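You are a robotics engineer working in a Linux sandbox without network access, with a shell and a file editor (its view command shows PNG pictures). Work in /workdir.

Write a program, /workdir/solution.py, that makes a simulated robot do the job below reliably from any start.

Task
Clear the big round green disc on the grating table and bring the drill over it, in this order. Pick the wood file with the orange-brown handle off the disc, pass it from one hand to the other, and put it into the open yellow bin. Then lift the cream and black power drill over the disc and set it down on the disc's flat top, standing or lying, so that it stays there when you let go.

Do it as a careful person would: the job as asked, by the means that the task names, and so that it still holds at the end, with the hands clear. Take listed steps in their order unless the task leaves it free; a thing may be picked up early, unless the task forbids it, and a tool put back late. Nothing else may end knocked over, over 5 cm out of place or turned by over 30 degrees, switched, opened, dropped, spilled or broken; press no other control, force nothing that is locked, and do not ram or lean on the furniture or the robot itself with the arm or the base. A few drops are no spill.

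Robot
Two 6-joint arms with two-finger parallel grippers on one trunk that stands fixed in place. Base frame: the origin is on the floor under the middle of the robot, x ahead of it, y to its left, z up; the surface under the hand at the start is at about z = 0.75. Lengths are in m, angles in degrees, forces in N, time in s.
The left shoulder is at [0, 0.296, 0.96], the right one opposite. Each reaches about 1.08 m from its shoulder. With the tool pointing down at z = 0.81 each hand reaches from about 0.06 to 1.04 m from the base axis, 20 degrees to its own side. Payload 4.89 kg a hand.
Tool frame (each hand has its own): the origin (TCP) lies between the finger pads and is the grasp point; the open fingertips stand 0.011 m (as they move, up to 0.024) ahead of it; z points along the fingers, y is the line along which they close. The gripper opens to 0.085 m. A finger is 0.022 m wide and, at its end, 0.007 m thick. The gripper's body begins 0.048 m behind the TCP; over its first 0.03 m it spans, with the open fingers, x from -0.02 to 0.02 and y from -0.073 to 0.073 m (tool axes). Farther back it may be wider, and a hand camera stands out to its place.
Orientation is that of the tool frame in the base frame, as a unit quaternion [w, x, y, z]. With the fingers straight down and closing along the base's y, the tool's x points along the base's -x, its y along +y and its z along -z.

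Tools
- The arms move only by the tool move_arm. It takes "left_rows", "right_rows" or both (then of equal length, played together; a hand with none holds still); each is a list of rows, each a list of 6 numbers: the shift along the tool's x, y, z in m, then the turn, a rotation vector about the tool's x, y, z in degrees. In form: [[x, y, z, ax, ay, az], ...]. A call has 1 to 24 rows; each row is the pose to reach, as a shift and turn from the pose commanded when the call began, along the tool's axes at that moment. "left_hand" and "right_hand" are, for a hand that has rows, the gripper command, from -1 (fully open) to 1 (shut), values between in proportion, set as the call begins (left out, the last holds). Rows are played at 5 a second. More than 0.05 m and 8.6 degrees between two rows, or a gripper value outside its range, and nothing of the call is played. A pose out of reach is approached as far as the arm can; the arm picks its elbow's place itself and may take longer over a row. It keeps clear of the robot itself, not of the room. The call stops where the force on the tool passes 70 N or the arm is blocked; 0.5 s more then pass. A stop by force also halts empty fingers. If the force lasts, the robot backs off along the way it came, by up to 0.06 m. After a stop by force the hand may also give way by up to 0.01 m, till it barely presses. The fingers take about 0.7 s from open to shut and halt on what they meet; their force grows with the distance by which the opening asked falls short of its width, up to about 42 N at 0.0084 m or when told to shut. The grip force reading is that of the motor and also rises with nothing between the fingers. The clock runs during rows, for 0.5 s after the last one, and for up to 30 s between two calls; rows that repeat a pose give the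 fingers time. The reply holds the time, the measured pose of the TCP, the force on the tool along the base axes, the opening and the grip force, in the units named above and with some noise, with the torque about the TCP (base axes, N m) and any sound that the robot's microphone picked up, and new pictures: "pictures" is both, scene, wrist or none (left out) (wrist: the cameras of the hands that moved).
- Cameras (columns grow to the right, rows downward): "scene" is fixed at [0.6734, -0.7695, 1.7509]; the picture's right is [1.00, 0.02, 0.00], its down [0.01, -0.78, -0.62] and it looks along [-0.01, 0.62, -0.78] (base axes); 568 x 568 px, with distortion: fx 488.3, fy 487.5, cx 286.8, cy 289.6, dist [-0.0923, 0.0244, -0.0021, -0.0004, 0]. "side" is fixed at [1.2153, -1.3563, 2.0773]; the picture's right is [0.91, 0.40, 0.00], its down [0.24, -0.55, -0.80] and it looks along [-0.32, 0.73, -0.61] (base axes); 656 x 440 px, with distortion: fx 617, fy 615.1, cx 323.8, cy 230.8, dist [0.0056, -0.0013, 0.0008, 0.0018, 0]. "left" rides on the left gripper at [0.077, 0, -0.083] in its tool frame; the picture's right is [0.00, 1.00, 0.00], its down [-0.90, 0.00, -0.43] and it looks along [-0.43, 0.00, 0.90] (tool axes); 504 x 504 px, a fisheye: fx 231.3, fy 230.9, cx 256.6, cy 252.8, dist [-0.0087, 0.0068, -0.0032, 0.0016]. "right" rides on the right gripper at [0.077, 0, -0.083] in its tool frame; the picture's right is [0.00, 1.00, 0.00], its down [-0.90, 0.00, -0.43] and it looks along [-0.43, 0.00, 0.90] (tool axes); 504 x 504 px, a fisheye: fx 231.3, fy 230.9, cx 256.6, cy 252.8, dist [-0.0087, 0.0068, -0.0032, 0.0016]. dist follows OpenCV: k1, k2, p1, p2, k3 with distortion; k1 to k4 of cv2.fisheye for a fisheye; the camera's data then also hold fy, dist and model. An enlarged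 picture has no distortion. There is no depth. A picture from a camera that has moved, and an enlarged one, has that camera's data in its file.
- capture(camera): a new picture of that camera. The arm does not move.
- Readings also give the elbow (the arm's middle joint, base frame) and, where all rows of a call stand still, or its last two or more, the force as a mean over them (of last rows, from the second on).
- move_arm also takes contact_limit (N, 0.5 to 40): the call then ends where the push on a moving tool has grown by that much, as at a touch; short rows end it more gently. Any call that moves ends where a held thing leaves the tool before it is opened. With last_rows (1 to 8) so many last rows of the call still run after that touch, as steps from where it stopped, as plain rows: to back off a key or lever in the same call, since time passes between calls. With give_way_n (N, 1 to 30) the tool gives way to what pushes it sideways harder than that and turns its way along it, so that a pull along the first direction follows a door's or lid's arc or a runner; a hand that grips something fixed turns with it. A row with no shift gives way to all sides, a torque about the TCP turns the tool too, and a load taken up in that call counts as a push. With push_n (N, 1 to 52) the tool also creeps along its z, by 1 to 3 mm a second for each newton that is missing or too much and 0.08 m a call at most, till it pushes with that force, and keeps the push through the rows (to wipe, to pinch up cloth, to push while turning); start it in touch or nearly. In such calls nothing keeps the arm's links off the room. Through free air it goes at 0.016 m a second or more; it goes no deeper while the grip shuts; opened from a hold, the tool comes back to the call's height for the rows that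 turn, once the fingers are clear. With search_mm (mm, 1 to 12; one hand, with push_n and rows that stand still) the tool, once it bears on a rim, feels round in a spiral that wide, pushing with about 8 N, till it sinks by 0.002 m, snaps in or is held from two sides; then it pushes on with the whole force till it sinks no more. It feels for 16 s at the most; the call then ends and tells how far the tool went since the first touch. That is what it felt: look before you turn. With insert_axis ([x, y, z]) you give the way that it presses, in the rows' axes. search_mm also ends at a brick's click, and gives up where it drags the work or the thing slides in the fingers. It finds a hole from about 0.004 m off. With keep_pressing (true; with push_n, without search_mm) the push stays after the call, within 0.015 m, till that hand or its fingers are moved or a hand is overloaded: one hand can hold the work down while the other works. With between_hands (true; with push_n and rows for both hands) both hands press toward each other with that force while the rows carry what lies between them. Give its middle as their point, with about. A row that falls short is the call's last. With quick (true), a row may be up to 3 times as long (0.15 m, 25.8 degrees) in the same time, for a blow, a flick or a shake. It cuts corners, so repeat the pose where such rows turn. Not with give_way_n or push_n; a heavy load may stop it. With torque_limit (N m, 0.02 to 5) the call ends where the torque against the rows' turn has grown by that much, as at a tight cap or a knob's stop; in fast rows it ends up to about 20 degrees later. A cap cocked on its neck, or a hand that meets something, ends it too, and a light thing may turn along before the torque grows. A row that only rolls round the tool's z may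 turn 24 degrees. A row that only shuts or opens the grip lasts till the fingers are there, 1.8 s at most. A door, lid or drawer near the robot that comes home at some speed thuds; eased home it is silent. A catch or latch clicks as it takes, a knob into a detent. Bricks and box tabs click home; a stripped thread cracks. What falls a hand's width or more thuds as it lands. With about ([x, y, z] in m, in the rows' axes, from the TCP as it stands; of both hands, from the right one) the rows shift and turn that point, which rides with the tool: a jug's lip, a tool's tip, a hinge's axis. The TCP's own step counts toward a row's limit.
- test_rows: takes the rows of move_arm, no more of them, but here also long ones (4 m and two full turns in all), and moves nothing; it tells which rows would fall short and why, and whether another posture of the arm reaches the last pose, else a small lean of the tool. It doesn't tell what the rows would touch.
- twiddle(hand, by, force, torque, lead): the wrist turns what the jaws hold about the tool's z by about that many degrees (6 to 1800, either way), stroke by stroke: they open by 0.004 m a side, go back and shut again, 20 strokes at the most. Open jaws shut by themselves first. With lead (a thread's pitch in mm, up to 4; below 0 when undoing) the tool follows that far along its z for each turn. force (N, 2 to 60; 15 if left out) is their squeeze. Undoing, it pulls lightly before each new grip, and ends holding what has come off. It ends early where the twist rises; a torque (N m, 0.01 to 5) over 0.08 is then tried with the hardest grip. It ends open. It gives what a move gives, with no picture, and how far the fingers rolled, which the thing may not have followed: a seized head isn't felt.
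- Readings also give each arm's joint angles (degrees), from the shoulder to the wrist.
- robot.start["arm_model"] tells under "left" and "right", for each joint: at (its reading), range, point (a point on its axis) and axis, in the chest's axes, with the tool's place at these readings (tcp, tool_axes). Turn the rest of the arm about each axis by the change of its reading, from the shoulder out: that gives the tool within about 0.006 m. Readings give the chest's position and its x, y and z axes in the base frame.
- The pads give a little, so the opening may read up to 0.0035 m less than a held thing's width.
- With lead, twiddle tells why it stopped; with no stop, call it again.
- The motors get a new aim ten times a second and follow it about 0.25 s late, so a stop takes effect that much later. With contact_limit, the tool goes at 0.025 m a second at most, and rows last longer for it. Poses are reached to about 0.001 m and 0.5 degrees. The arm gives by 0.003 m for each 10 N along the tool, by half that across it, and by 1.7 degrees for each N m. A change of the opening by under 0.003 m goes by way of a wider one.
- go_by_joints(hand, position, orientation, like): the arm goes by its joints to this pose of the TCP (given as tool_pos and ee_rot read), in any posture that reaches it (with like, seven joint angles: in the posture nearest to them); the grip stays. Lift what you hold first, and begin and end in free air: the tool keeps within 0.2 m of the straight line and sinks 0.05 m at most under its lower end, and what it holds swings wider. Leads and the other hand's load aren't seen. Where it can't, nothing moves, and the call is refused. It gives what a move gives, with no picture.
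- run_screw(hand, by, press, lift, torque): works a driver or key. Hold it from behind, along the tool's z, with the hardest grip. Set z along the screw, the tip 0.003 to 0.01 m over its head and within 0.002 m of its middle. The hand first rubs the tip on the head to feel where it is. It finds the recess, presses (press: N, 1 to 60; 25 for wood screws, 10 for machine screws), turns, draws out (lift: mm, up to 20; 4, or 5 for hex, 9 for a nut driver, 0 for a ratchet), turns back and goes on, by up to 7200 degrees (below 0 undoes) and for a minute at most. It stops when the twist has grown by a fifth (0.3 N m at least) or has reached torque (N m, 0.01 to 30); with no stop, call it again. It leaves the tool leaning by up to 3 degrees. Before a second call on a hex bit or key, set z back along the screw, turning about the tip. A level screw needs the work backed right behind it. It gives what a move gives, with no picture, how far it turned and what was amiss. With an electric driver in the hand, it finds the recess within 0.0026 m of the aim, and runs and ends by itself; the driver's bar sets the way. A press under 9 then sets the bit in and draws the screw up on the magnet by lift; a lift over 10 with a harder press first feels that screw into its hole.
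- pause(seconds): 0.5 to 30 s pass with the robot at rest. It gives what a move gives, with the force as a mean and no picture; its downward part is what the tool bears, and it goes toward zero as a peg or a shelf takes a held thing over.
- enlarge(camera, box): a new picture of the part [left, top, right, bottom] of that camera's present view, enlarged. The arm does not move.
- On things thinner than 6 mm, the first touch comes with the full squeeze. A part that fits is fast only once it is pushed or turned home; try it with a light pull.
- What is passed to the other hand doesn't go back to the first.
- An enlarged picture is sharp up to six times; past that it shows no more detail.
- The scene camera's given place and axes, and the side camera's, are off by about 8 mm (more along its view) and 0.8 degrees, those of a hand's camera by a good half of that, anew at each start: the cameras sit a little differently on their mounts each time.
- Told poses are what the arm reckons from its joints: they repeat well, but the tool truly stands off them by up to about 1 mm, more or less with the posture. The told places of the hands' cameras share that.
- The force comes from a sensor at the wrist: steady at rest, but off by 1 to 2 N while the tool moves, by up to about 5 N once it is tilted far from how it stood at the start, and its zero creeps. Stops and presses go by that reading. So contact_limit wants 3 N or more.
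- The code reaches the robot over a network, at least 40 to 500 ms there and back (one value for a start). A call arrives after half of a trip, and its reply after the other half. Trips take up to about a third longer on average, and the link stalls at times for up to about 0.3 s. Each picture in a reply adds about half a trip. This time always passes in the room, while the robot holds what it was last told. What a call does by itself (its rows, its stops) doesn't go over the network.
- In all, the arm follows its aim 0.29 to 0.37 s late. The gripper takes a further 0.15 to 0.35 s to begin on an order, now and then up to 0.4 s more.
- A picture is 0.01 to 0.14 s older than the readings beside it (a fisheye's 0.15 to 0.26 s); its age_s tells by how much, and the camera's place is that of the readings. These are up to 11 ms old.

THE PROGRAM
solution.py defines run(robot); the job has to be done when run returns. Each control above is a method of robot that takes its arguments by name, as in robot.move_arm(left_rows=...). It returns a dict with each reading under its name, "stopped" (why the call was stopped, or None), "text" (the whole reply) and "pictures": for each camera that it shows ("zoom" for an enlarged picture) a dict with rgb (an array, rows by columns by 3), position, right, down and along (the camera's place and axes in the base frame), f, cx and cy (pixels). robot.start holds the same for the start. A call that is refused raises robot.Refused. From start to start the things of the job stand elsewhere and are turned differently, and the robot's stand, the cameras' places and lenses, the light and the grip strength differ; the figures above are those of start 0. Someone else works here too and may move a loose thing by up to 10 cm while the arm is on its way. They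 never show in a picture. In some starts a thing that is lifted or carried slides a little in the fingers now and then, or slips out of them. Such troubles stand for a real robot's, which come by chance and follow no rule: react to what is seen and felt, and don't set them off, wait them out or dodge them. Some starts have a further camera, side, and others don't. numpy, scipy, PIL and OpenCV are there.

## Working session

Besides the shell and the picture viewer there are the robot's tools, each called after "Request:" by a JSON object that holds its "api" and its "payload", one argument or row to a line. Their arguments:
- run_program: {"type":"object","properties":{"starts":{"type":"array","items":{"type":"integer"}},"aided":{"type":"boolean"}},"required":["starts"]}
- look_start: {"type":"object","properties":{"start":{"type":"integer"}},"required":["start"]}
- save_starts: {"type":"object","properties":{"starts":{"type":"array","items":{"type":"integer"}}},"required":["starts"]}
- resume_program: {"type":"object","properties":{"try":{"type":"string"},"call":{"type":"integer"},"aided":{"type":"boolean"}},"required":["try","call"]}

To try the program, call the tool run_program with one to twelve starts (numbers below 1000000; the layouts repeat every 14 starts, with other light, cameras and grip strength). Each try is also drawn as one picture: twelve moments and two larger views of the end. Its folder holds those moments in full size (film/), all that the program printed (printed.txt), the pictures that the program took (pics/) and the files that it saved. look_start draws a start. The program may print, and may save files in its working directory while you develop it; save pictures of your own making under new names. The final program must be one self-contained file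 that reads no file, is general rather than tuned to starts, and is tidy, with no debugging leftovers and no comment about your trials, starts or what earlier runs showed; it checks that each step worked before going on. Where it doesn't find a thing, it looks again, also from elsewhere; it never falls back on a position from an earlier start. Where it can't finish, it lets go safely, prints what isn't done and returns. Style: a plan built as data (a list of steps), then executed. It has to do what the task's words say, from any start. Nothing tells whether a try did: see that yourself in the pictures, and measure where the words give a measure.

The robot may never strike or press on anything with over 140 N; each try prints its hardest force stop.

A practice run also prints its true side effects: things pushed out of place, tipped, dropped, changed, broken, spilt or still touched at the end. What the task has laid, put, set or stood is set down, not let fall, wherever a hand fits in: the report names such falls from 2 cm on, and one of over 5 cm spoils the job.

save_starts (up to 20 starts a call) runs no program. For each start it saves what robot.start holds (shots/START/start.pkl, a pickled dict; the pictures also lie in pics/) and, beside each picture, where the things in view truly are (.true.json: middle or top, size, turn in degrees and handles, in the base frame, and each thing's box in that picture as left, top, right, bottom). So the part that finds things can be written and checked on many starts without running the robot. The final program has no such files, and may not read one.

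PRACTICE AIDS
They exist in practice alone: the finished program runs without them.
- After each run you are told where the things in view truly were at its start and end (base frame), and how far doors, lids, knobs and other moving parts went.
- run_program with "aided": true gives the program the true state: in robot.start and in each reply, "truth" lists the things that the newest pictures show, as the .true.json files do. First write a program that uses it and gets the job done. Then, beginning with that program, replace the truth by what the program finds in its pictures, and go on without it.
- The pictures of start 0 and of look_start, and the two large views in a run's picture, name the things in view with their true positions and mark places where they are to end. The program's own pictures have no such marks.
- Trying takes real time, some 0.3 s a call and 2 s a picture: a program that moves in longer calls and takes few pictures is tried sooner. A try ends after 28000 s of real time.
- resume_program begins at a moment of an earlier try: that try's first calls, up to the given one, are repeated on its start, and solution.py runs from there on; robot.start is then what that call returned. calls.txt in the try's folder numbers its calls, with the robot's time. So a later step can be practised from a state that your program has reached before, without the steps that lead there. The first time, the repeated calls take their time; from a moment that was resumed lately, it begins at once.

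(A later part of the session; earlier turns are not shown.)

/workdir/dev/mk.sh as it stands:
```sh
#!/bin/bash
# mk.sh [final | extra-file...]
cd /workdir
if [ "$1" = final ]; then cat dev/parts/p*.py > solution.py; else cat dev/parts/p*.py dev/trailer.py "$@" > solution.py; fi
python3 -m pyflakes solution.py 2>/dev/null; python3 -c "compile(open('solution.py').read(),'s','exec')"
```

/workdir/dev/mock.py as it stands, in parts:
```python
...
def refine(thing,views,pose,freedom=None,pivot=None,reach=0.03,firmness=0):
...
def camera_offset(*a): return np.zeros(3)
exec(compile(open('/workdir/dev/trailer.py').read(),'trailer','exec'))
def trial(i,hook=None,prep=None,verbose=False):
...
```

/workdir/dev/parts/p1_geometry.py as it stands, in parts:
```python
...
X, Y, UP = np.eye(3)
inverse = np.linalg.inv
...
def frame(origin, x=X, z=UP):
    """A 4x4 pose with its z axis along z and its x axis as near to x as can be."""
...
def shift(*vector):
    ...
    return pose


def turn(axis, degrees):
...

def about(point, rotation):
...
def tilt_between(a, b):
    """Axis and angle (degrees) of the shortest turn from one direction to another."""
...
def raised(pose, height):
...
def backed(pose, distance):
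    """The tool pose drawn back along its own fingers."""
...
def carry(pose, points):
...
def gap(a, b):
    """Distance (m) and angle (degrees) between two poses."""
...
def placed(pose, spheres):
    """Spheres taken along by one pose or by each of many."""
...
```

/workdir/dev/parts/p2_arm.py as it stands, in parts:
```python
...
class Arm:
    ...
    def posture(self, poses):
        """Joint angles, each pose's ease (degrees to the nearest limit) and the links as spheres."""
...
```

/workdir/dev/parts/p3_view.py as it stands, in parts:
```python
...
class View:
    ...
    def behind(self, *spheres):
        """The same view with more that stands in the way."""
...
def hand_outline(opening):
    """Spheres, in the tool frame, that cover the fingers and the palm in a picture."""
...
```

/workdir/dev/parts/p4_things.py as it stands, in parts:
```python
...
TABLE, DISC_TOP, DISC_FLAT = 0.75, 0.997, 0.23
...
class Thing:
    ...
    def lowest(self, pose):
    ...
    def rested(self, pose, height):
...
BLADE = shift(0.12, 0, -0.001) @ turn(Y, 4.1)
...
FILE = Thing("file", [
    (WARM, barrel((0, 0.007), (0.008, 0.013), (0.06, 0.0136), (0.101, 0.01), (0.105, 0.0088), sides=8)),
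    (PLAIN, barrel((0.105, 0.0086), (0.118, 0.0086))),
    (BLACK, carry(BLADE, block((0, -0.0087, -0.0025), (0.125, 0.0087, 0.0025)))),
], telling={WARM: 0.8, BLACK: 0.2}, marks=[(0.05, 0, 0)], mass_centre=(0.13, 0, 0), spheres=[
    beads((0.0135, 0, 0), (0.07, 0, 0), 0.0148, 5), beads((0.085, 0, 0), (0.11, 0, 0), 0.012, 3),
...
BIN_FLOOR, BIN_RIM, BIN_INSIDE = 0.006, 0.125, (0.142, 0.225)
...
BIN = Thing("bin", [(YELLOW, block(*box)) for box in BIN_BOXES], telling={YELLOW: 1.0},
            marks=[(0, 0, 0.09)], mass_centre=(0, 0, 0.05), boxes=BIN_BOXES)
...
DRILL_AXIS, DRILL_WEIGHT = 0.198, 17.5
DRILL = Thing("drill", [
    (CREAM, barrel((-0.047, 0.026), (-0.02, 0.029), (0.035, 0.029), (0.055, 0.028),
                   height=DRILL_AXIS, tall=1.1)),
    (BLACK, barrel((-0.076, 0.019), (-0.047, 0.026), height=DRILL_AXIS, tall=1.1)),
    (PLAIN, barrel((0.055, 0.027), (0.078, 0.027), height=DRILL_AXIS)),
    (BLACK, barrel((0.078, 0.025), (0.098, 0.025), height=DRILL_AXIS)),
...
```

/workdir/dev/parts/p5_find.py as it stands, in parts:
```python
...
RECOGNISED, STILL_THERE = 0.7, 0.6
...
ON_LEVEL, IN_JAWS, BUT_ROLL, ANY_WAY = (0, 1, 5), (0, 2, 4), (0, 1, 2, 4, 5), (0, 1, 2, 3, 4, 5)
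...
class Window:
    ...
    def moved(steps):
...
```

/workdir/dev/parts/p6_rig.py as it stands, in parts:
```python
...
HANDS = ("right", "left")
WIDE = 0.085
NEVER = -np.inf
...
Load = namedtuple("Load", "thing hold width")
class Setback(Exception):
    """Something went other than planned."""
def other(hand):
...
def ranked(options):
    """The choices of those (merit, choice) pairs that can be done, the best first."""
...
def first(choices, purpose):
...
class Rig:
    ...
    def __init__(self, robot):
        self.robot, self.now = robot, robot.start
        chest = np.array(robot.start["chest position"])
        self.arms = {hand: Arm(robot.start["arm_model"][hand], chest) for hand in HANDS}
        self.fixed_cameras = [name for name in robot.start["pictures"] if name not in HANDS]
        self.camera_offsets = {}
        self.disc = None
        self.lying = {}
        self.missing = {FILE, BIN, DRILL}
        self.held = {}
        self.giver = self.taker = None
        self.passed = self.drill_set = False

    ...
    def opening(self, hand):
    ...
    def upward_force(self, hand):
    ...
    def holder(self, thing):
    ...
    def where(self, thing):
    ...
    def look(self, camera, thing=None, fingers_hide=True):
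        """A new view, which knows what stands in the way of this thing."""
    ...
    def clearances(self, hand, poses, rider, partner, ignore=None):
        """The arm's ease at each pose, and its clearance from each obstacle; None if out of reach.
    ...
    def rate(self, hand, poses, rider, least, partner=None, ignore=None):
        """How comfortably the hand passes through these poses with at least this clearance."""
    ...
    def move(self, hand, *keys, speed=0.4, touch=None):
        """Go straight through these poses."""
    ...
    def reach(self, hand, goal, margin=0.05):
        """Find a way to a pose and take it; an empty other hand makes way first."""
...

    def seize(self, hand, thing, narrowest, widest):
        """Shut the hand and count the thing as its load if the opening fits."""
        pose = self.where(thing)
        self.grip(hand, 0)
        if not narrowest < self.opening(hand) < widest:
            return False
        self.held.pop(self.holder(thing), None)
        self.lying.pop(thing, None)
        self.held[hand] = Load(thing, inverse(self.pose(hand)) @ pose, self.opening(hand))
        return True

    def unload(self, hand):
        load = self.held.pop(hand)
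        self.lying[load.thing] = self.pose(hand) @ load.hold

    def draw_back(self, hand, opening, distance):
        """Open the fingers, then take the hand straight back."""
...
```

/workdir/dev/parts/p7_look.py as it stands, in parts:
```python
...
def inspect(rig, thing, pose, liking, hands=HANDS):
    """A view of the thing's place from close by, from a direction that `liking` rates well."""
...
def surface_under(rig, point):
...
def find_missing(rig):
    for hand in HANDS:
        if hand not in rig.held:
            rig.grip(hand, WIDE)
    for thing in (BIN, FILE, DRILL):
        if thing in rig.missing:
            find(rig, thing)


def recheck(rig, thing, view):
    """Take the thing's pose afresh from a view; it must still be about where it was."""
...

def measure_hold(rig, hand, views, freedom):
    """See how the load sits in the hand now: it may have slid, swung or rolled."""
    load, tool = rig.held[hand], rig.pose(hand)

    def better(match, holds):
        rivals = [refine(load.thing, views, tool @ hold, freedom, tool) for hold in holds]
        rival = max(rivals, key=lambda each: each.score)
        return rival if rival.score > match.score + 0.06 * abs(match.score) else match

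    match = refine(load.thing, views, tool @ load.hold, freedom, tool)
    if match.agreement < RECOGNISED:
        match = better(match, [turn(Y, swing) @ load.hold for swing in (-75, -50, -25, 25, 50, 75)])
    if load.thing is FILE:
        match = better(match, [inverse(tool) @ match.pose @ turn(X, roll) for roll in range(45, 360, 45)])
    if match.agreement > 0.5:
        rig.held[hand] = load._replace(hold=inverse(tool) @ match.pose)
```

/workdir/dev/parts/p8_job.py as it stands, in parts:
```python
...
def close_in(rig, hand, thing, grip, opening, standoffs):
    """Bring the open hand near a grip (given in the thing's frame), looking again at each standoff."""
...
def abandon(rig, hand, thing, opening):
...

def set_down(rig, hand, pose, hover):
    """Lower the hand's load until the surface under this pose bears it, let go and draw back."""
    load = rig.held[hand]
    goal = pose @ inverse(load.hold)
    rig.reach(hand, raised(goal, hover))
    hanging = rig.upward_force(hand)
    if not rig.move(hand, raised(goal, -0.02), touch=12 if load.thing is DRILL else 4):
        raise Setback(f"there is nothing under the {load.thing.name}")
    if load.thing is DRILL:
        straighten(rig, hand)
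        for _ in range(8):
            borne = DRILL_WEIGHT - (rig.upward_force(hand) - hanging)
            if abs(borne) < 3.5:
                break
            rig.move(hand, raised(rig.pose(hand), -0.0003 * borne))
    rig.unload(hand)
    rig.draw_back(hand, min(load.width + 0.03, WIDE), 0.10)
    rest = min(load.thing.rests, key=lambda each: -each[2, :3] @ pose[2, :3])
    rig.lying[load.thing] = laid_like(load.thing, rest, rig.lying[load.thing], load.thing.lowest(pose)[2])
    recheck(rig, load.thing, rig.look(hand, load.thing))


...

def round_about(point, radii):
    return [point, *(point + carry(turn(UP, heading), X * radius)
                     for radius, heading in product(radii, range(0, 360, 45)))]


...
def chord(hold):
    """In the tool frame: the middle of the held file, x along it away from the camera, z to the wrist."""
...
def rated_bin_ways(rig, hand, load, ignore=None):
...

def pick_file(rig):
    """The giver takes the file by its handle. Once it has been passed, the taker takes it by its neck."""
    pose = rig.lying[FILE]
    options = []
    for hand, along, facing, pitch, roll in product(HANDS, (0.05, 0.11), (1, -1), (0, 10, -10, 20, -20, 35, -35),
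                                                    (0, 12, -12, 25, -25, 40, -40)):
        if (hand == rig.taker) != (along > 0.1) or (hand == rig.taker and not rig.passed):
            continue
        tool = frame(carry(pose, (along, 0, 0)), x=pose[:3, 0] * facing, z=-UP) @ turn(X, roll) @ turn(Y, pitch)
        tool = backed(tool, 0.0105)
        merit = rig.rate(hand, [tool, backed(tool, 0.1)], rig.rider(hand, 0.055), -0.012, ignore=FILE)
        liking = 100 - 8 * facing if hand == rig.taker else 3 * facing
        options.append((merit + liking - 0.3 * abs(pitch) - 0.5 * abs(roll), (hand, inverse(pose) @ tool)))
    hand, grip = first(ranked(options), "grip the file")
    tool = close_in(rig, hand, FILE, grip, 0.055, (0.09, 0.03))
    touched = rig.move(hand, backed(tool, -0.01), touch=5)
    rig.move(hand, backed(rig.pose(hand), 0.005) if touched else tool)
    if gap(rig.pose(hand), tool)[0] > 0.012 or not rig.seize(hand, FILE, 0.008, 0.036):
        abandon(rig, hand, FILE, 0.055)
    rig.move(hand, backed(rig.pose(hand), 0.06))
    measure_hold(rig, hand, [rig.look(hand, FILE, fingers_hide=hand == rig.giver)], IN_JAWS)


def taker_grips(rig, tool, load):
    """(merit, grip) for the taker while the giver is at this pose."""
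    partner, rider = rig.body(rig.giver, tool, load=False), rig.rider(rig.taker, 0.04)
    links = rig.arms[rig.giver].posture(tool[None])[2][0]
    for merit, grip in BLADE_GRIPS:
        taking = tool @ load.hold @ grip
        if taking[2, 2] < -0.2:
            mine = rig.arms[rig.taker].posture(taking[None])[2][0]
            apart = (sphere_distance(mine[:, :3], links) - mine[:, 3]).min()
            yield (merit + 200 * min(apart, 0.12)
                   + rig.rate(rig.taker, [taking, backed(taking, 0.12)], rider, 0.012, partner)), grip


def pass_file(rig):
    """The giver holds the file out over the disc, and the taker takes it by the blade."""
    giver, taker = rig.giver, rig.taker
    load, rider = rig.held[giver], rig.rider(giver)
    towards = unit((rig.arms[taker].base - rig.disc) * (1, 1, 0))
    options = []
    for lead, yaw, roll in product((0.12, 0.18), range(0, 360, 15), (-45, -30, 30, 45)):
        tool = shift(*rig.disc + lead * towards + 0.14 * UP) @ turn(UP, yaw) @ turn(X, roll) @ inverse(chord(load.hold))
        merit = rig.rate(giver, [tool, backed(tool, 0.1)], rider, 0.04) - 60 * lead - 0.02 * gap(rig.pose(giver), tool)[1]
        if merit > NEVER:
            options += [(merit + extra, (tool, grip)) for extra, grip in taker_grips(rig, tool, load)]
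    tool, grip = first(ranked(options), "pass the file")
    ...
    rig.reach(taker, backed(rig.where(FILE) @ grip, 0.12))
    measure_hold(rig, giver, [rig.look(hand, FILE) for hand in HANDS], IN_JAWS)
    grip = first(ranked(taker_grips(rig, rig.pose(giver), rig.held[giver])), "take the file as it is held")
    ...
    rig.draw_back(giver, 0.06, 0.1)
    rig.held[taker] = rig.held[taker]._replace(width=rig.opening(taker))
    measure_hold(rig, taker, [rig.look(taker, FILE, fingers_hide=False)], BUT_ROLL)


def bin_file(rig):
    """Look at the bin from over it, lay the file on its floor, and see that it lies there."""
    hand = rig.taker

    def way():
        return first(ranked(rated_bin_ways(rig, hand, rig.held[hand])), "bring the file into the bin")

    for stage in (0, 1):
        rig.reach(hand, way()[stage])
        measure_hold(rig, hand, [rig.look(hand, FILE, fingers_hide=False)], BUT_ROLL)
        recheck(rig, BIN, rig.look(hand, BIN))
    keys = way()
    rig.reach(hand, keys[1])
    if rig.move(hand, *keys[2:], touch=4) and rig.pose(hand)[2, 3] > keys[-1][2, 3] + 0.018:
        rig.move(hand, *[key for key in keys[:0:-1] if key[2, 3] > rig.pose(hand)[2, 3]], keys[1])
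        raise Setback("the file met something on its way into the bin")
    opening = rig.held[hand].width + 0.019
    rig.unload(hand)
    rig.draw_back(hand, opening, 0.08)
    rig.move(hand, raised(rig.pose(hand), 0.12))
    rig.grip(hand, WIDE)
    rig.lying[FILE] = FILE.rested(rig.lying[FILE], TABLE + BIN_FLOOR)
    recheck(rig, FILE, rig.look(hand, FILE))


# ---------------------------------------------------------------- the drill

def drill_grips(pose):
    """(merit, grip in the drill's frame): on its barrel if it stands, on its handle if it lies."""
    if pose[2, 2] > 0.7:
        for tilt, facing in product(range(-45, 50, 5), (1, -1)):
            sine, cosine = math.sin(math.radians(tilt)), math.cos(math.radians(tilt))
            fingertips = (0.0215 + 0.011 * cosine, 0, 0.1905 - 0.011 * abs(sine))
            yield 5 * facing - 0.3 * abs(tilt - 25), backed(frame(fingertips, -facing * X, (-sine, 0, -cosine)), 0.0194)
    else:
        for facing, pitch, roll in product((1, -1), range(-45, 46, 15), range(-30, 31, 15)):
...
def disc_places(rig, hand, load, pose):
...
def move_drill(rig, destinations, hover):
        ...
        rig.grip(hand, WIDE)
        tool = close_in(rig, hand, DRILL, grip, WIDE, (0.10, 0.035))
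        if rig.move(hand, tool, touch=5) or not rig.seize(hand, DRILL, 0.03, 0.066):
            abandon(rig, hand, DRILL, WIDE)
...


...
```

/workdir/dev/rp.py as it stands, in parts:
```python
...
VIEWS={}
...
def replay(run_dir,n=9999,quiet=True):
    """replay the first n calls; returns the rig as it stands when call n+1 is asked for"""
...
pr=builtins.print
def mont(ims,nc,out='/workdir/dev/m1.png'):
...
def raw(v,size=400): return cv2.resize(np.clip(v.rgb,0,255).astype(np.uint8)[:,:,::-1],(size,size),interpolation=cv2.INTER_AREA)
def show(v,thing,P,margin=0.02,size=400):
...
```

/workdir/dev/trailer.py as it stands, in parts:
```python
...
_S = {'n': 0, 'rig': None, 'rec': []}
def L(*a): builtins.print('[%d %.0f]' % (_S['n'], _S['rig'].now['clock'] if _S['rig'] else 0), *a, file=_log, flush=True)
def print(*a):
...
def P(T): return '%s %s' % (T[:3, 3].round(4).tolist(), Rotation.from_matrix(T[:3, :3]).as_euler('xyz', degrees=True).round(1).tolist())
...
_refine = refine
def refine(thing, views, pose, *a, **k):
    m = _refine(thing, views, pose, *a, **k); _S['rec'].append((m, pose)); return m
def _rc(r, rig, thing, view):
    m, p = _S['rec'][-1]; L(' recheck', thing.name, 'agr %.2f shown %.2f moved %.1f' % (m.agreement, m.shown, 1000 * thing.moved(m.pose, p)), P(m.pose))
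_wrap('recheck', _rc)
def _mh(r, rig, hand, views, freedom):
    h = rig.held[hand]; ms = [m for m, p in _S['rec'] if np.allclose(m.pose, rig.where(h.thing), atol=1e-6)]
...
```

```bash
cd /workdir; python3 - <<'E'
p='/workdir/dev/parts/p6_rig.py'; s=open(p).read()
a=s.index("    def seize("); b=s.index("    def unload(")
s=s[:a]+'''    def seize(self, hand, thing, narrowest, widest):
        """Shut the hand. If the opening fits, the thing is its load, squared up between the pads."""
        hold = inverse(self.pose(hand)) @ self.where(thing)
        self.grip(hand, 0)
        if not narrowest < self.opening(hand) < widest:
            return False
        across = max(hold[:3, :3].T, key=lambda axis: abs(axis[1]))
        hold = turn(*tilt_between(across, Y * np.sign(across[1]))) @ hold
        self.held.pop(self.holder(thing), None)
        self.lying.pop(thing, None)
        self.held[hand] = Load(thing, shift(0, -hold[1, 3], 0) @ hold, self.opening(hand))
        return True

'''+s[b:]
open(p,'w').write(s)

p='/workdir/dev/parts/p7_look.py'; s=open(p).read()
a=s.index("def measure_hold(")
s=s[:a]+'''def measure_hold(rig, hand, views, holds=None):
    """Fit to the views how the load sits in the hand. `holds` are the guesses, the likeliest first."""
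    load, tool = rig.held[hand], rig.pose(hand)

    def fitted(guesses):
        matches = (refine(load.thing, views, tool @ hold, IN_JAWS, tool, firmness=2 if views[1:] else 6)
                   for hold in guesses)
        return ranked((match.agreement - 0.015 * order, match) for order, match in enumerate(matches))[0]

    match = fitted(holds or [load.hold])
    if match.agreement < RECOGNISED and views[1:]:
        match = fitted(turn(Y, swing) @ inverse(tool) @ match.pose for swing in (0, -25, 25, -50, 50, -75, 75))
    if match.agreement > 0.5:
        rig.held[hand] = load._replace(hold=inverse(tool) @ match.pose)


def own_view(rig, hand):
    """The hand's view of its load. The taker has the file's handle in front of its fingers."""
    thing = rig.held[hand].thing
    return rig.look(hand, thing, fingers_hide=thing is DRILL or hand == rig.giver)


def measure_from_side(rig, hand):
    """Let the other hand look at the load from the side, where a swing shows best."""
    thing, across = rig.held[hand].thing, rig.pose(hand)[:3, 1]
    side_view = inspect(rig, thing, rig.where(thing), lambda way: 50 * abs(way @ across), [other(hand)])
    measure_hold(rig, hand, [own_view(rig, hand), side_view])


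'''
s=s.replace("for thing in (BIN, FILE, DRILL):","for thing in (BIN, DRILL, FILE):")
open(p,'w').write(s)

p='/workdir/dev/parts/p8_job.py'; s=open(p).read()
a=s.index("def set_down("); b=s.index("def round_about(")
s=s[:a]+'''def levelling(load, pose):
    """Axis and angle of the least turn after which a load at this pose could rest on a level."""
    if load.thing is FILE:
        return tilt_between((pose @ inverse(load.hold) @ chord(load.hold))[:3, 2], UP)
    return min((tilt_between(pose[:3, :3] @ rest[2, :3], UP) for rest in load.thing.rests), key=lambda tilt: tilt[1])


def levelled(load, pose, height):
    return load.thing.rested(about(load.thing.middle(pose), turn(*levelling(load, pose))) @ pose, height)


def set_down(rig, hand, pose, hover):
    """Lower the hand's load until the surface under this pose bears it, let go and draw back."""
    thing = rig.held[hand].thing
    goal = pose @ inverse(rig.held[hand].hold)
    rig.reach(hand, raised(goal, hover))
    hanging = rig.upward_force(hand)
    if not rig.move(hand, raised(goal, -0.02), touch=12 if thing is DRILL else 4):
        raise Setback(f"there is nothing under the {thing.name}")
    if thing is DRILL:
        straighten(rig, hand)
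        for _ in range(8):
            borne = DRILL_WEIGHT - (rig.upward_force(hand) - hanging)
            if abs(borne) < 3.5:
                break
            rig.move(hand, raised(rig.pose(hand), -0.0003 * borne))
    load = rig.held.pop(hand)
    rig.lying[thing] = levelled(load, rig.pose(hand) @ load.hold, thing.lowest(pose)[2])
    rig.draw_back(hand, min(load.width + 0.03, WIDE), 0.10)
    recheck(rig, thing, rig.look(hand, thing))


def straighten(rig, hand):
    """If the drill has swung in the fingers, tip it level about the edge that it stands on."""
    if other(hand) in rig.held:
        return
    measure_from_side(rig, hand)
    pose = rig.where(DRILL)
    axis, angle = levelling(rig.held[hand], pose)
    for share in (1, 0.7, 0.4) if angle > 4 else ():
        keys = [raised(about(DRILL.lowest(pose), turn(axis, angle * part)) @ rig.pose(hand), 0.004)
                for part in np.linspace(0, share, 5)]
        if rig.rate(hand, keys, rig.rider(hand, load=None), 0.005) > NEVER:
            rig.move(hand, *keys, speed=0.3)
            rig.move(hand, raised(rig.pose(hand), -0.02), touch=12)
            return


def places(rig, hand, load, pose, spots, yaws):
    """(merit, pose) for setting a load, which is now at this pose, down with its middle over some spot."""
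    thing, rider = load.thing, rig.rider(hand, load.width, load)
    level = levelled(load, pose, 0)
    middle = thing.middle(level) * (1, 1, 0)
    for spot, yaw in product(spots, yaws):
        place = shift(*spot[:2], surface_under(rig, spot)) @ turn(UP, yaw) @ shift(*-middle) @ level
        tool = place @ inverse(load.hold)
        keys = [pose @ inverse(load.hold), raised(tool, 0.06), tool, backed(tool, 0.1)]
        yield rig.rate(hand, keys, rider, -0.006, ignore=thing) - 0.05 * abs(yaw), place


'''+s[b:]
a=s.index("def pick_file("); b=s.index("def taker_grips(")
s=s[:a]+'''def pick_file(rig):
    """The giver takes the file by its handle. Once it has been passed, the taker takes it by its blade."""
    pose = rig.lying[FILE]
    ways = [(rig.giver, (0.05, 0, 0), 3), (rig.taker, (0.136, 0, 0), -8)][:1 + rig.passed]
    options = []
    for (hand, point, side), facing, pitch, roll in product(ways, (1, -1), range(-30, 31, 10), (0, 12, -12)):
        tool = frame(carry(pose, point), x=pose[:3, 0] * facing, z=-UP) @ turn(X, roll) @ turn(Y, pitch)
        tool = backed(tool, 0.0105)
        merit = rig.rate(hand, [tool, backed(tool, 0.1)], rig.rider(hand, 0.055), -0.012, ignore=FILE)
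        merit += 100 * (hand == rig.taker) + side * facing - 0.3 * abs(pitch) - 0.5 * abs(roll)
        options.append((merit, (hand, inverse(pose) @ tool)))
    hand, grip = first(ranked(options), "grip the file")
    tool = close_in(rig, hand, FILE, grip, 0.055, (0.09, 0.03))
    touched = rig.move(hand, backed(tool, -0.008), touch=5)
    rig.move(hand, backed(rig.pose(hand), 0.005) if touched else tool)
    recheck(rig, FILE, rig.look(hand, FILE))
    if gap(rig.pose(hand), rig.lying[FILE] @ grip)[0] > 0.015 or not rig.seize(hand, FILE, 0.002, 0.036):
        abandon(rig, hand, FILE, 0.055)
    rig.move(hand, backed(rig.pose(hand), 0.06))
    if hand == rig.taker:
        measure_blade_hold(rig, [own_view(rig, hand)])


def measure_blade_hold(rig, views):
    """The taker's pads turn the blade onto its flats or its edges; the views tell which way up."""
    load = rig.held[rig.taker] = rig.held[rig.taker]._replace(width=rig.opening(rig.taker))
    blade = load.hold @ BLADE
    root, along = blade[:3, 3] * (1, 0, 1), blade[:3, 0] * (1, 0, 1)
    normal = Y if load.width < 0.011 else np.cross(along, Y)
    normals = sorted((normal, -normal), key=lambda each: -each @ blade[:3, 2])
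    measure_hold(rig, rig.taker, views, [frame(root, along, each) @ inverse(BLADE) for each in normals])


'''+s[b:]
s=s.replace('''    rig.held[taker] = rig.held[taker]._replace(width=rig.opening(taker))
    measure_hold(rig, taker, [rig.look(taker, FILE, fingers_hide=False)], BUT_ROLL)
''','''    measure_blade_hold(rig, [own_view(rig, taker), rig.look(giver, FILE)])
''').replace("measure_hold(rig, giver, [rig.look(hand, FILE) for hand in HANDS], IN_JAWS)","measure_hold(rig, giver, [own_view(rig, giver), rig.look(taker, FILE)])")
a=s.index("def bin_file("); b=s.index("# ---------------------------------------------------------------- the drill")
s=s[:a]+'''def bin_file(rig):
    """Go down into the bin by stages, looking at each; lay the file on its floor and see that it lies there."""
    hand = rig.taker

    def way():
        return first(ranked(rated_bin_ways(rig, hand, rig.held[hand])), "bring the file into the bin")

    def look_at_bin():
        view = own_view(rig, hand)
        recheck(rig, BIN, view.behind(placed(rig.where(FILE), FILE.spheres + (0, 0, 0, 0.004)),
                                      placed(rig.pose(hand), hand_outline(rig.opening(hand)))))
        return view

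    rig.reach(hand, way()[0])
    held = refine(FILE, [look_at_bin()], rig.where(FILE), BUT_ROLL, rig.pose(hand), firmness=5)
    if held.agreement < RECOGNISED or FILE.moved(held.pose, rig.where(FILE)) > 0.009 or rig.file_caught:
        measure_from_side(rig, hand)
    rig.reach(hand, way()[1])
    look_at_bin()
    keys = way()
    rig.file_caught = rig.move(hand, *keys[2:], touch=4) and rig.pose(hand)[2, 3] > keys[-1][2, 3] + 0.018
    if rig.file_caught:
        rig.move(hand, *[key for key in keys[:1:-1] if key[2, 3] > rig.pose(hand)[2, 3]], keys[1])
        raise Setback("the file met something on its way into the bin")
    look_at_bin()
    load = rig.held.pop(hand)
    rig.lying[FILE] = levelled(load, rig.pose(hand) @ load.hold, TABLE + BIN_FLOOR)
    rig.draw_back(hand, load.width + 0.019, 0.08)
    rig.move(hand, raised(rig.pose(hand), 0.12))
    rig.grip(hand, WIDE)
    for thing in (BIN, FILE):
        recheck(rig, thing, rig.look(hand, thing))


'''+s[b:]
s=s.replace("tool = close_in(rig, hand, DRILL, grip, WIDE, (0.10, 0.035))\n        if rig.move(hand, tool, touch=5) or not","tool = close_in(rig, hand, DRILL, grip, WIDE, (0.10, 0.035, 0))\n        if gap(rig.pose(hand), tool)[0] > 0.012 or not")
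open(p,'w').write(s)
p='/workdir/dev/parts/p6_rig.py'; s=open(p).read()
s=s.replace("self.passed = self.drill_set = False","self.passed = self.file_caught = self.drill_set = False"); open(p,'w').write(s)
p='/workdir/dev/trailer.py'; s=open(p).read()
s=s.replace("def _mh(r, rig, hand, views, freedom):","def _mh(r, rig, hand, views, *a):").replace("m = _refine(thing, views, pose, *a, **k); _S['rec'].append((m, pose)); return m","""m = _refine(thing, views, pose, *a, **k); _S['rec'].append((m, pose))
    if k.get('firmness') == 5: L(' detector %.2f moved %.1f' % (m.agreement, 1000 * thing.moved(m.pose, pose)))
    return m""")
open(p,'w').write(s)
E
OMP_NUM_THREADS=1 python3 dev/mock.py 0 5 | cut -c1-250; dev/mk.sh
```

```text
0 t176 cpu3 calls82 pics29  ease18@68 disc-3@75 arm14@37 file8@53 bin2@50 drill12@64 ['rel file 9', 'rel drill -5'] []
5 t171 cpu21 calls79 pics29 ROOM ease10@31 disc2@47 arm14@58 file8@74 bin2@71 drill12@27 ['rel drill -5', 'rel file 9'] [" Setback in 'set the drill on the disc': there is no way to move the drill", " Setback in 'set the drill on the disc': there is 
```

Request:
{"api": "run_program", "payload": {
  "starts": [0]
}}

```text
start 0: the program ran to its end; ended at 198 s after 103 calls; force stops 0; side effects: wood file is still touched; picture: runs/010_start0/film.png
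truly, at the start (base frame, m): wood file middle [0.855, -0.33, 1.012], turned 89.0 degrees; parts bin middle [0.598, 0.239, 0.812], turned -24.0 degrees; power drill middle [0.888, 0.058, 0.888], turned 180.0 degrees; green disc top top [0.714, -0.406, 0.997], turned 0.0 degrees; drill chuck middle [0.763, 0.058, 0.948], turned to 0.0 degrees (shut 0.0, open 360.0); drill torque collar middle [0.801, 0.058, 0.948], turned to 240.0 degrees (shut 0.0, open 240.0)
truly, at the end (base frame, m): wood file middle [0.562, 0.174, 1.132], turned -28.0 degrees; parts bin middle [0.597, 0.239, 0.812], turned -24.0 degrees; power drill middle [0.888, 0.058, 0.888], turned 180.0 degrees; green disc top top [0.714, -0.406, 0.997], turned 0.0 degrees; drill chuck middle [0.763, 0.058, 0.948], turned to 0.0 degrees (shut 0.0, open 360.0); drill torque collar middle [0.801, 0.058, 0.948], turned to 240.0 degrees (shut 0.0, open 240.0); drill speed switch middle [0.872, 0.058, 0.982], slid to 0.0 (shut 0.0, open 0.012); drill trigger middle [0.857, 0.058, 0.897], slid to -0.0 (shut 0.0, open 0.009); battery release button middle [0.81, 0.058, 0.787], turned to -0.0 degrees (shut 0.0, open 12.0)
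truly, parts that move: drill chuck turns from 0 (shut) to 360 (open) degrees: 0 at the start, 0 to 0 on the way, 0 at the end; drill torque collar turns from 0 (shut) to 240 (open) degrees: 240 at the start, 240 to 240 on the way, 240 at the end; drill speed switch slides from 0 (shut) to 12 (open) mm: 0 at the start, 0 to 0 on the way, 0 at the end; drill trigger slides from 0 (shut) to 9 (open) mm: -0 at the start, -0 to -0 on the way, -0 at the end; drill direction switch slides from -5 (shut) to 5 (open) mm: 5 at the start, 5 to 5 on the way, 5 at the end; battery release button turns from 0 (shut) to 12 (open) degrees: -0 at the start, -0 to -0 on the way, -0 at the end
[55] Setback in 'put the file into the bin': the bin is not where it was
[68] Setback in 'find the bin, the file and the drill': the bin is not to be seen
[76] Setback in 'find the bin, the file and the drill': the bin is not to be seen
[86] Setback in 'find the bin, the file and the drill': the bin is not to be seen
[94] Setback in 'find the bin, the file and the drill': the bin is not to be seen
[102] Setback in 'find the bin, the file and the drill': the bin is not to be seen
[103] While letting go: there is no way to set the file aside
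[103] Not done: find the bin, the file and the drill; make room over the bin; pick up the file; pass the file; put the file into the bin; set the drill on the disc; take the hands away
```

```bash
cd /workdir; cut -c1-170 runs/010_start0/log.txt | grep -v -E "likely|offset| ok " | tail -42
```

```text
[0 0] STEP find the disc
[4 3] STEP check the hands' cameras
[15 28] STEP find the bin, the file and the drill
[24 44] STEP pick up the file
[26 50]  recheck file agr 0.95 shown 1.00 moved 1.8 [0.8539, -0.4545, 1.011] [0.0, 0.4, 89.0]
[29 56]  recheck file agr 0.93 shown 0.97 moved 0.8 [0.8542, -0.4549, 1.011] [0.0, 0.4, 89.0]
[30 56]   >> ['stopped in row 6 (right hand): the force on the tool changed by as much as was asked; the '] [([0.1, 0.0, 1.4], 0.0553)]
[32 60]  recheck file agr 0.92 shown 0.93 moved 0.2 [0.854, -0.4549, 1.011] [0.0, 0.4, 88.9]
[34 65] STEP pass the file
[38 74]  hold right file agr 0.87 [-0.0497, 0.0, 0.0091] [-180.0, -2.4, -0.0] w 0.0292
[46 90]  hold left file agr 0.83 [0.1339, 0.0076, -0.0032] [-90.3, -4.5, -175.9] w 0.0048
[46 90] STEP put the file into the bin
[51 106]  recheck bin agr 0.96 shown 0.29 moved 7.3 [0.5943, 0.2382, 0.75] [0.0, 0.0, -23.2]
[51 106]  detector 0.81 moved 3.0
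[53 109]  recheck bin agr 0.96 shown 0.41 moved 3.0 [0.5946, 0.2406, 0.75] [0.0, 0.0, -23.4]
[55 118]  recheck bin agr 0.00 shown 0.00 moved 0.0 [0.5946, 0.2406, 0.75] [0.0, 0.0, -23.4]
[55 118] ## Setback in 'put the file into the bin': the bin is not where it was
[55 118] STEP find the bin, the file and the drill
[68 147] ## Setback in 'find the bin, the file and the drill': the bin is not to be seen
[68 147] STEP find the bin, the file and the drill
[76 158] ## Setback in 'find the bin, the file and the drill': the bin is not to be seen
[76 158] STEP find the bin, the file and the drill
[86 172] ## Setback in 'find the bin, the file and the drill': the bin is not to be seen
[86 172] STEP find the bin, the file and the drill
[94 184] ## Setback in 'find the bin, the file and the drill': the bin is not to be seen
[94 184] STEP find the bin, the file and the drill
[102 194] ## Setback in 'find the bin, the file and the drill': the bin is not to be seen
[103 198] ## While letting go: there is no way to set the file aside
[103 198] ## Not done: find the bin, the file and the drill; make room over the bin; pick up the file; pass the file; put the file into the bin; set the drill on the disc
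```

```bash
cd /workdir; grep likely runs/010_start0/log.txt | sed -n 7,14p | cut -c1-200; cat > dev/t19.py <<'E'
exec(open('/workdir/dev/rp.py').read())
rig=replay('010_start0',60); ims=[]; pr(list(VIEWS))
B=VIEWS[51].lying[BIN]
for n in (51,53,55,57):
    v=VIEWS[n]; t=v.tools['left']; vv=v.behind(placed(t@v.held['left'].hold,FILE.spheres+(0,0,0,0.004)),placed(t,hand_outline(0.005)))
    ims+=[raw(v,330),show(vv if n<57 else v,BIN,B,0.04,330)]
mont(ims,4)
E
python3 dev/t19.py
```

```text
[60 136]  likely bin fish [('0.98/0.49', [0.598, 0.241, 0.8], -24), ('0.96/0.30', [0.597, 0.24, 0.8], -23), ('0.96/0.30', [0.597, 0.24, 0.8], -23)]
[61 136]  likely bin fixed [('0.89/0.99', [0.611, 0.285, 0.8], -23), ('0.81/0.99', [0.61, 0.291, 0.8], 156), ('0.72/0.97', [0.61, 0.299, 0.8], 92)]
[63 140]  likely bin fish [('0.97/0.46', [0.599, 0.244, 0.8], 157), ('0.97/0.42', [0.598, 0.241, 0.8], -23), ('0.70/0.57', [0.567, 0.214, 0.8], 62)]
[64 140]  likely bin fixed [('0.88/0.93', [0.583, 0.23, 0.8], -26), ('0.75/0.93', [0.586, 0.227, 0.8], 102)]
[66 143]  likely bin fish [('0.87/1.00', [0.599, 0.246, 0.8], -24), ('0.81/1.00', [0.601, 0.251, 0.8], 156), ('0.68/0.99', [0.599, 0.249, 0.8], 94)]
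[68 147]  likely bin fish [('0.86/0.84', [0.603, 0.239, 0.8], -24), ('0.80/0.90', [0.604, 0.243, 0.8], 156), ('0.70/0.73', [0.553, 0.247, 0.8], -133)]
[70 150]  likely bin fish [('0.96/0.37', [0.566, 0.21, 0.8], 65), ('0.95/0.31', [0.6, 0.242, 0.8], 156), ('0.95/0.30', [0.601, 0.241, 0.8], 156)]
[71 150]  likely bin fixed [('0.89/0.99', [0.611, 0.284, 0.8], -23), ('0.81/0.99', [0.611, 0.292, 0.8], 155), ('0.72/0.97', [0.61, 0.298, 0.8], 92)]
[1, 2, 4, 6, 8, 11, 13, 16, 18, 19, 21, 22, 24, 26, 29, 32, 37, 38, 45, 46, 51, 53, 55, 60]Traceback (most recent call last):
  File "/workdir/dev/t19.py", line 5, in <module>
    v=VIEWS[n]; t=v.tools['left']; vv=v.behind(placed(t@v.held['left'].hold,FILE.spheres+(0,0,0,0.004)),placed(t,hand_outline(0.005)))
      ~~~~~^^^
KeyError: 57
```

View /workdir/dev/m1.png

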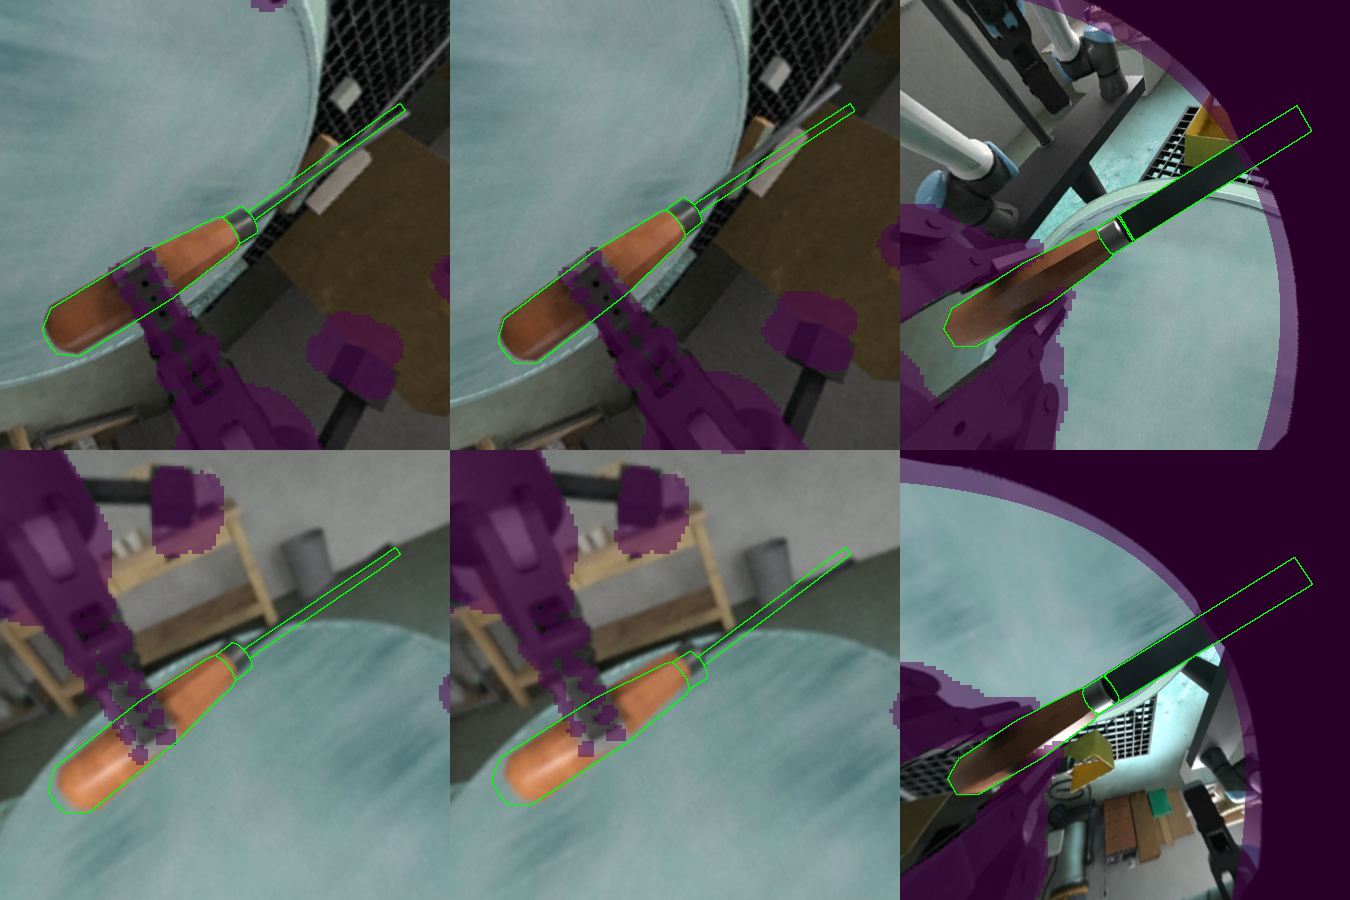

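```bash
cd /workdir; sed -i 's/(51,53,55,57)/(51,53,55,60)/' dev/t19.py; python3 dev/t19.py >/dev/null
```

```text
(no output)
```

View /workdir/dev/m1.png

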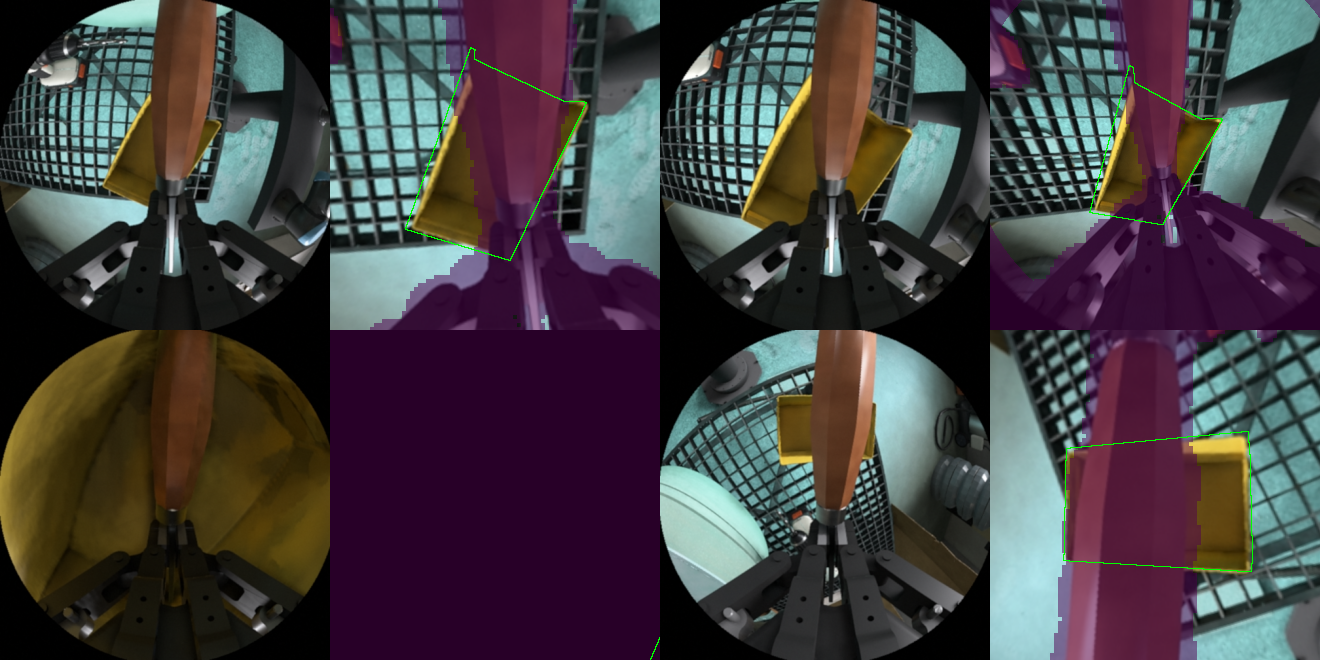

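```bash
cd /workdir; cat > dev/t19.py <<'E'
exec(open('/workdir/dev/rp.py').read())
rig=replay('010_start0',101); hand='left'; load=rig.held[hand]; pose=rig.where(FILE)
pr(P(rig.pose(hand)),rig.arms[hand].posture(rig.pose(hand)[None])[:2])
for m,pl in places(rig,hand,load,pose,[rig.disc+(-0.14,0.14,0)],(-60,0,60)):
    tool=pl@inverse(load.hold); keys=np.array([rig.pose(hand),raised(tool,.06),tool,backed(tool,.1)]); pr(m,P(tool),rig.arms[hand].posture(keys)[1]); c=rig.clearances(hand,keys,rig.rider(hand),None); pr(c and c[1].min(1))
E
python3 dev/t19.py; cat > dev/t18.py <<'E'
import sys; sys.argv=['x']; exec(open('/workdir/dev/mock.py').read().split("if __name__")[0])
trial(5); rig=_S['rig']; print=builtins.print
print(P(rig.lying[DRILL]),P(rig.lying[BIN]),rig.disc,rig.missing,rig.held)
pose=rig.lying[DRILL]; hand='right'
for m,g in drill_grips(pose):
    j,e,_=rig.arms[hand].posture((pose@g)[None])
    if e[0]>4: print(hand,round(m,1),j[0].round(),round(rig.rate(hand,[pose@g,backed(pose@g,0.1),raised(pose@g,0.03)],rig.rider(hand,WIDE),0.002,ignore=DRILL),1),len(disc_places(rig,hand,Load(DRILL,inverse(g),0.058),pose)))
E
python3 dev/t18.py | cut -c1-200 | tail -n +2
```

```text
[0.5708, 0.169, 1.14] [163.7, 12.0, 155.4] (array([[ 18.996,   3.085,  92.838, 109.434, 105.09 ,  -5.653]]), array([49.905]))
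-inf [0.5743, -0.2798, 1.018] [-179.9, 4.5, 97.8] [49.905 -1.982 23.133 -1.982]
None
-inf [0.5764, -0.2759, 1.018] [-179.9, 4.5, 157.8] [49.905 -1.982 24.551 -1.982]
None
-inf [0.5742, -0.2721, 1.018] [-179.9, 4.5, -142.2] [49.905 -1.982 14.315 -1.982]
None
[0.938, 0.028, 0.7447] [0.0, 0.0, 180.0] [0.738, 0.128, 0.75] [0.0, 0.0, -16.0] [ 0.764 -0.356  0.997] set() {}
right 3.5 [  22.   64.   26.  109.   97. -159.] 13.1 0
right -6.5 [ 22.  64.  26. 109.  97.  21.] 16.0 0
right 5.0 [  22.   60.   36.  119.   99. -160.] 12.4 0
right -5.0 [ 22.  60.  36. 119.  99.  20.] 19.0 0
right 3.5 [  23.   58.   43.  129.  101. -160.] 11.6 0
right -6.5 [ 23.  58.  43. 129. 101.  20.] 18.5 0
right 2.0 [  23.   57.   48.  138.  103. -160.] 10.6 0
right -8.0 [ 23.  57.  48. 138. 103.  20.] 18.1 0
right 0.5 [  24.   56.   53.  147.  105. -161.] 9.4 0
right -9.5 [ 24.  56.  53. 147. 105.  19.] 17.7 0
right -1.0 [  24.   56.   56.  155.  107. -162.] -inf 0
right -11.0 [ 24.  56.  56. 155. 107.  18.] -inf 0
```

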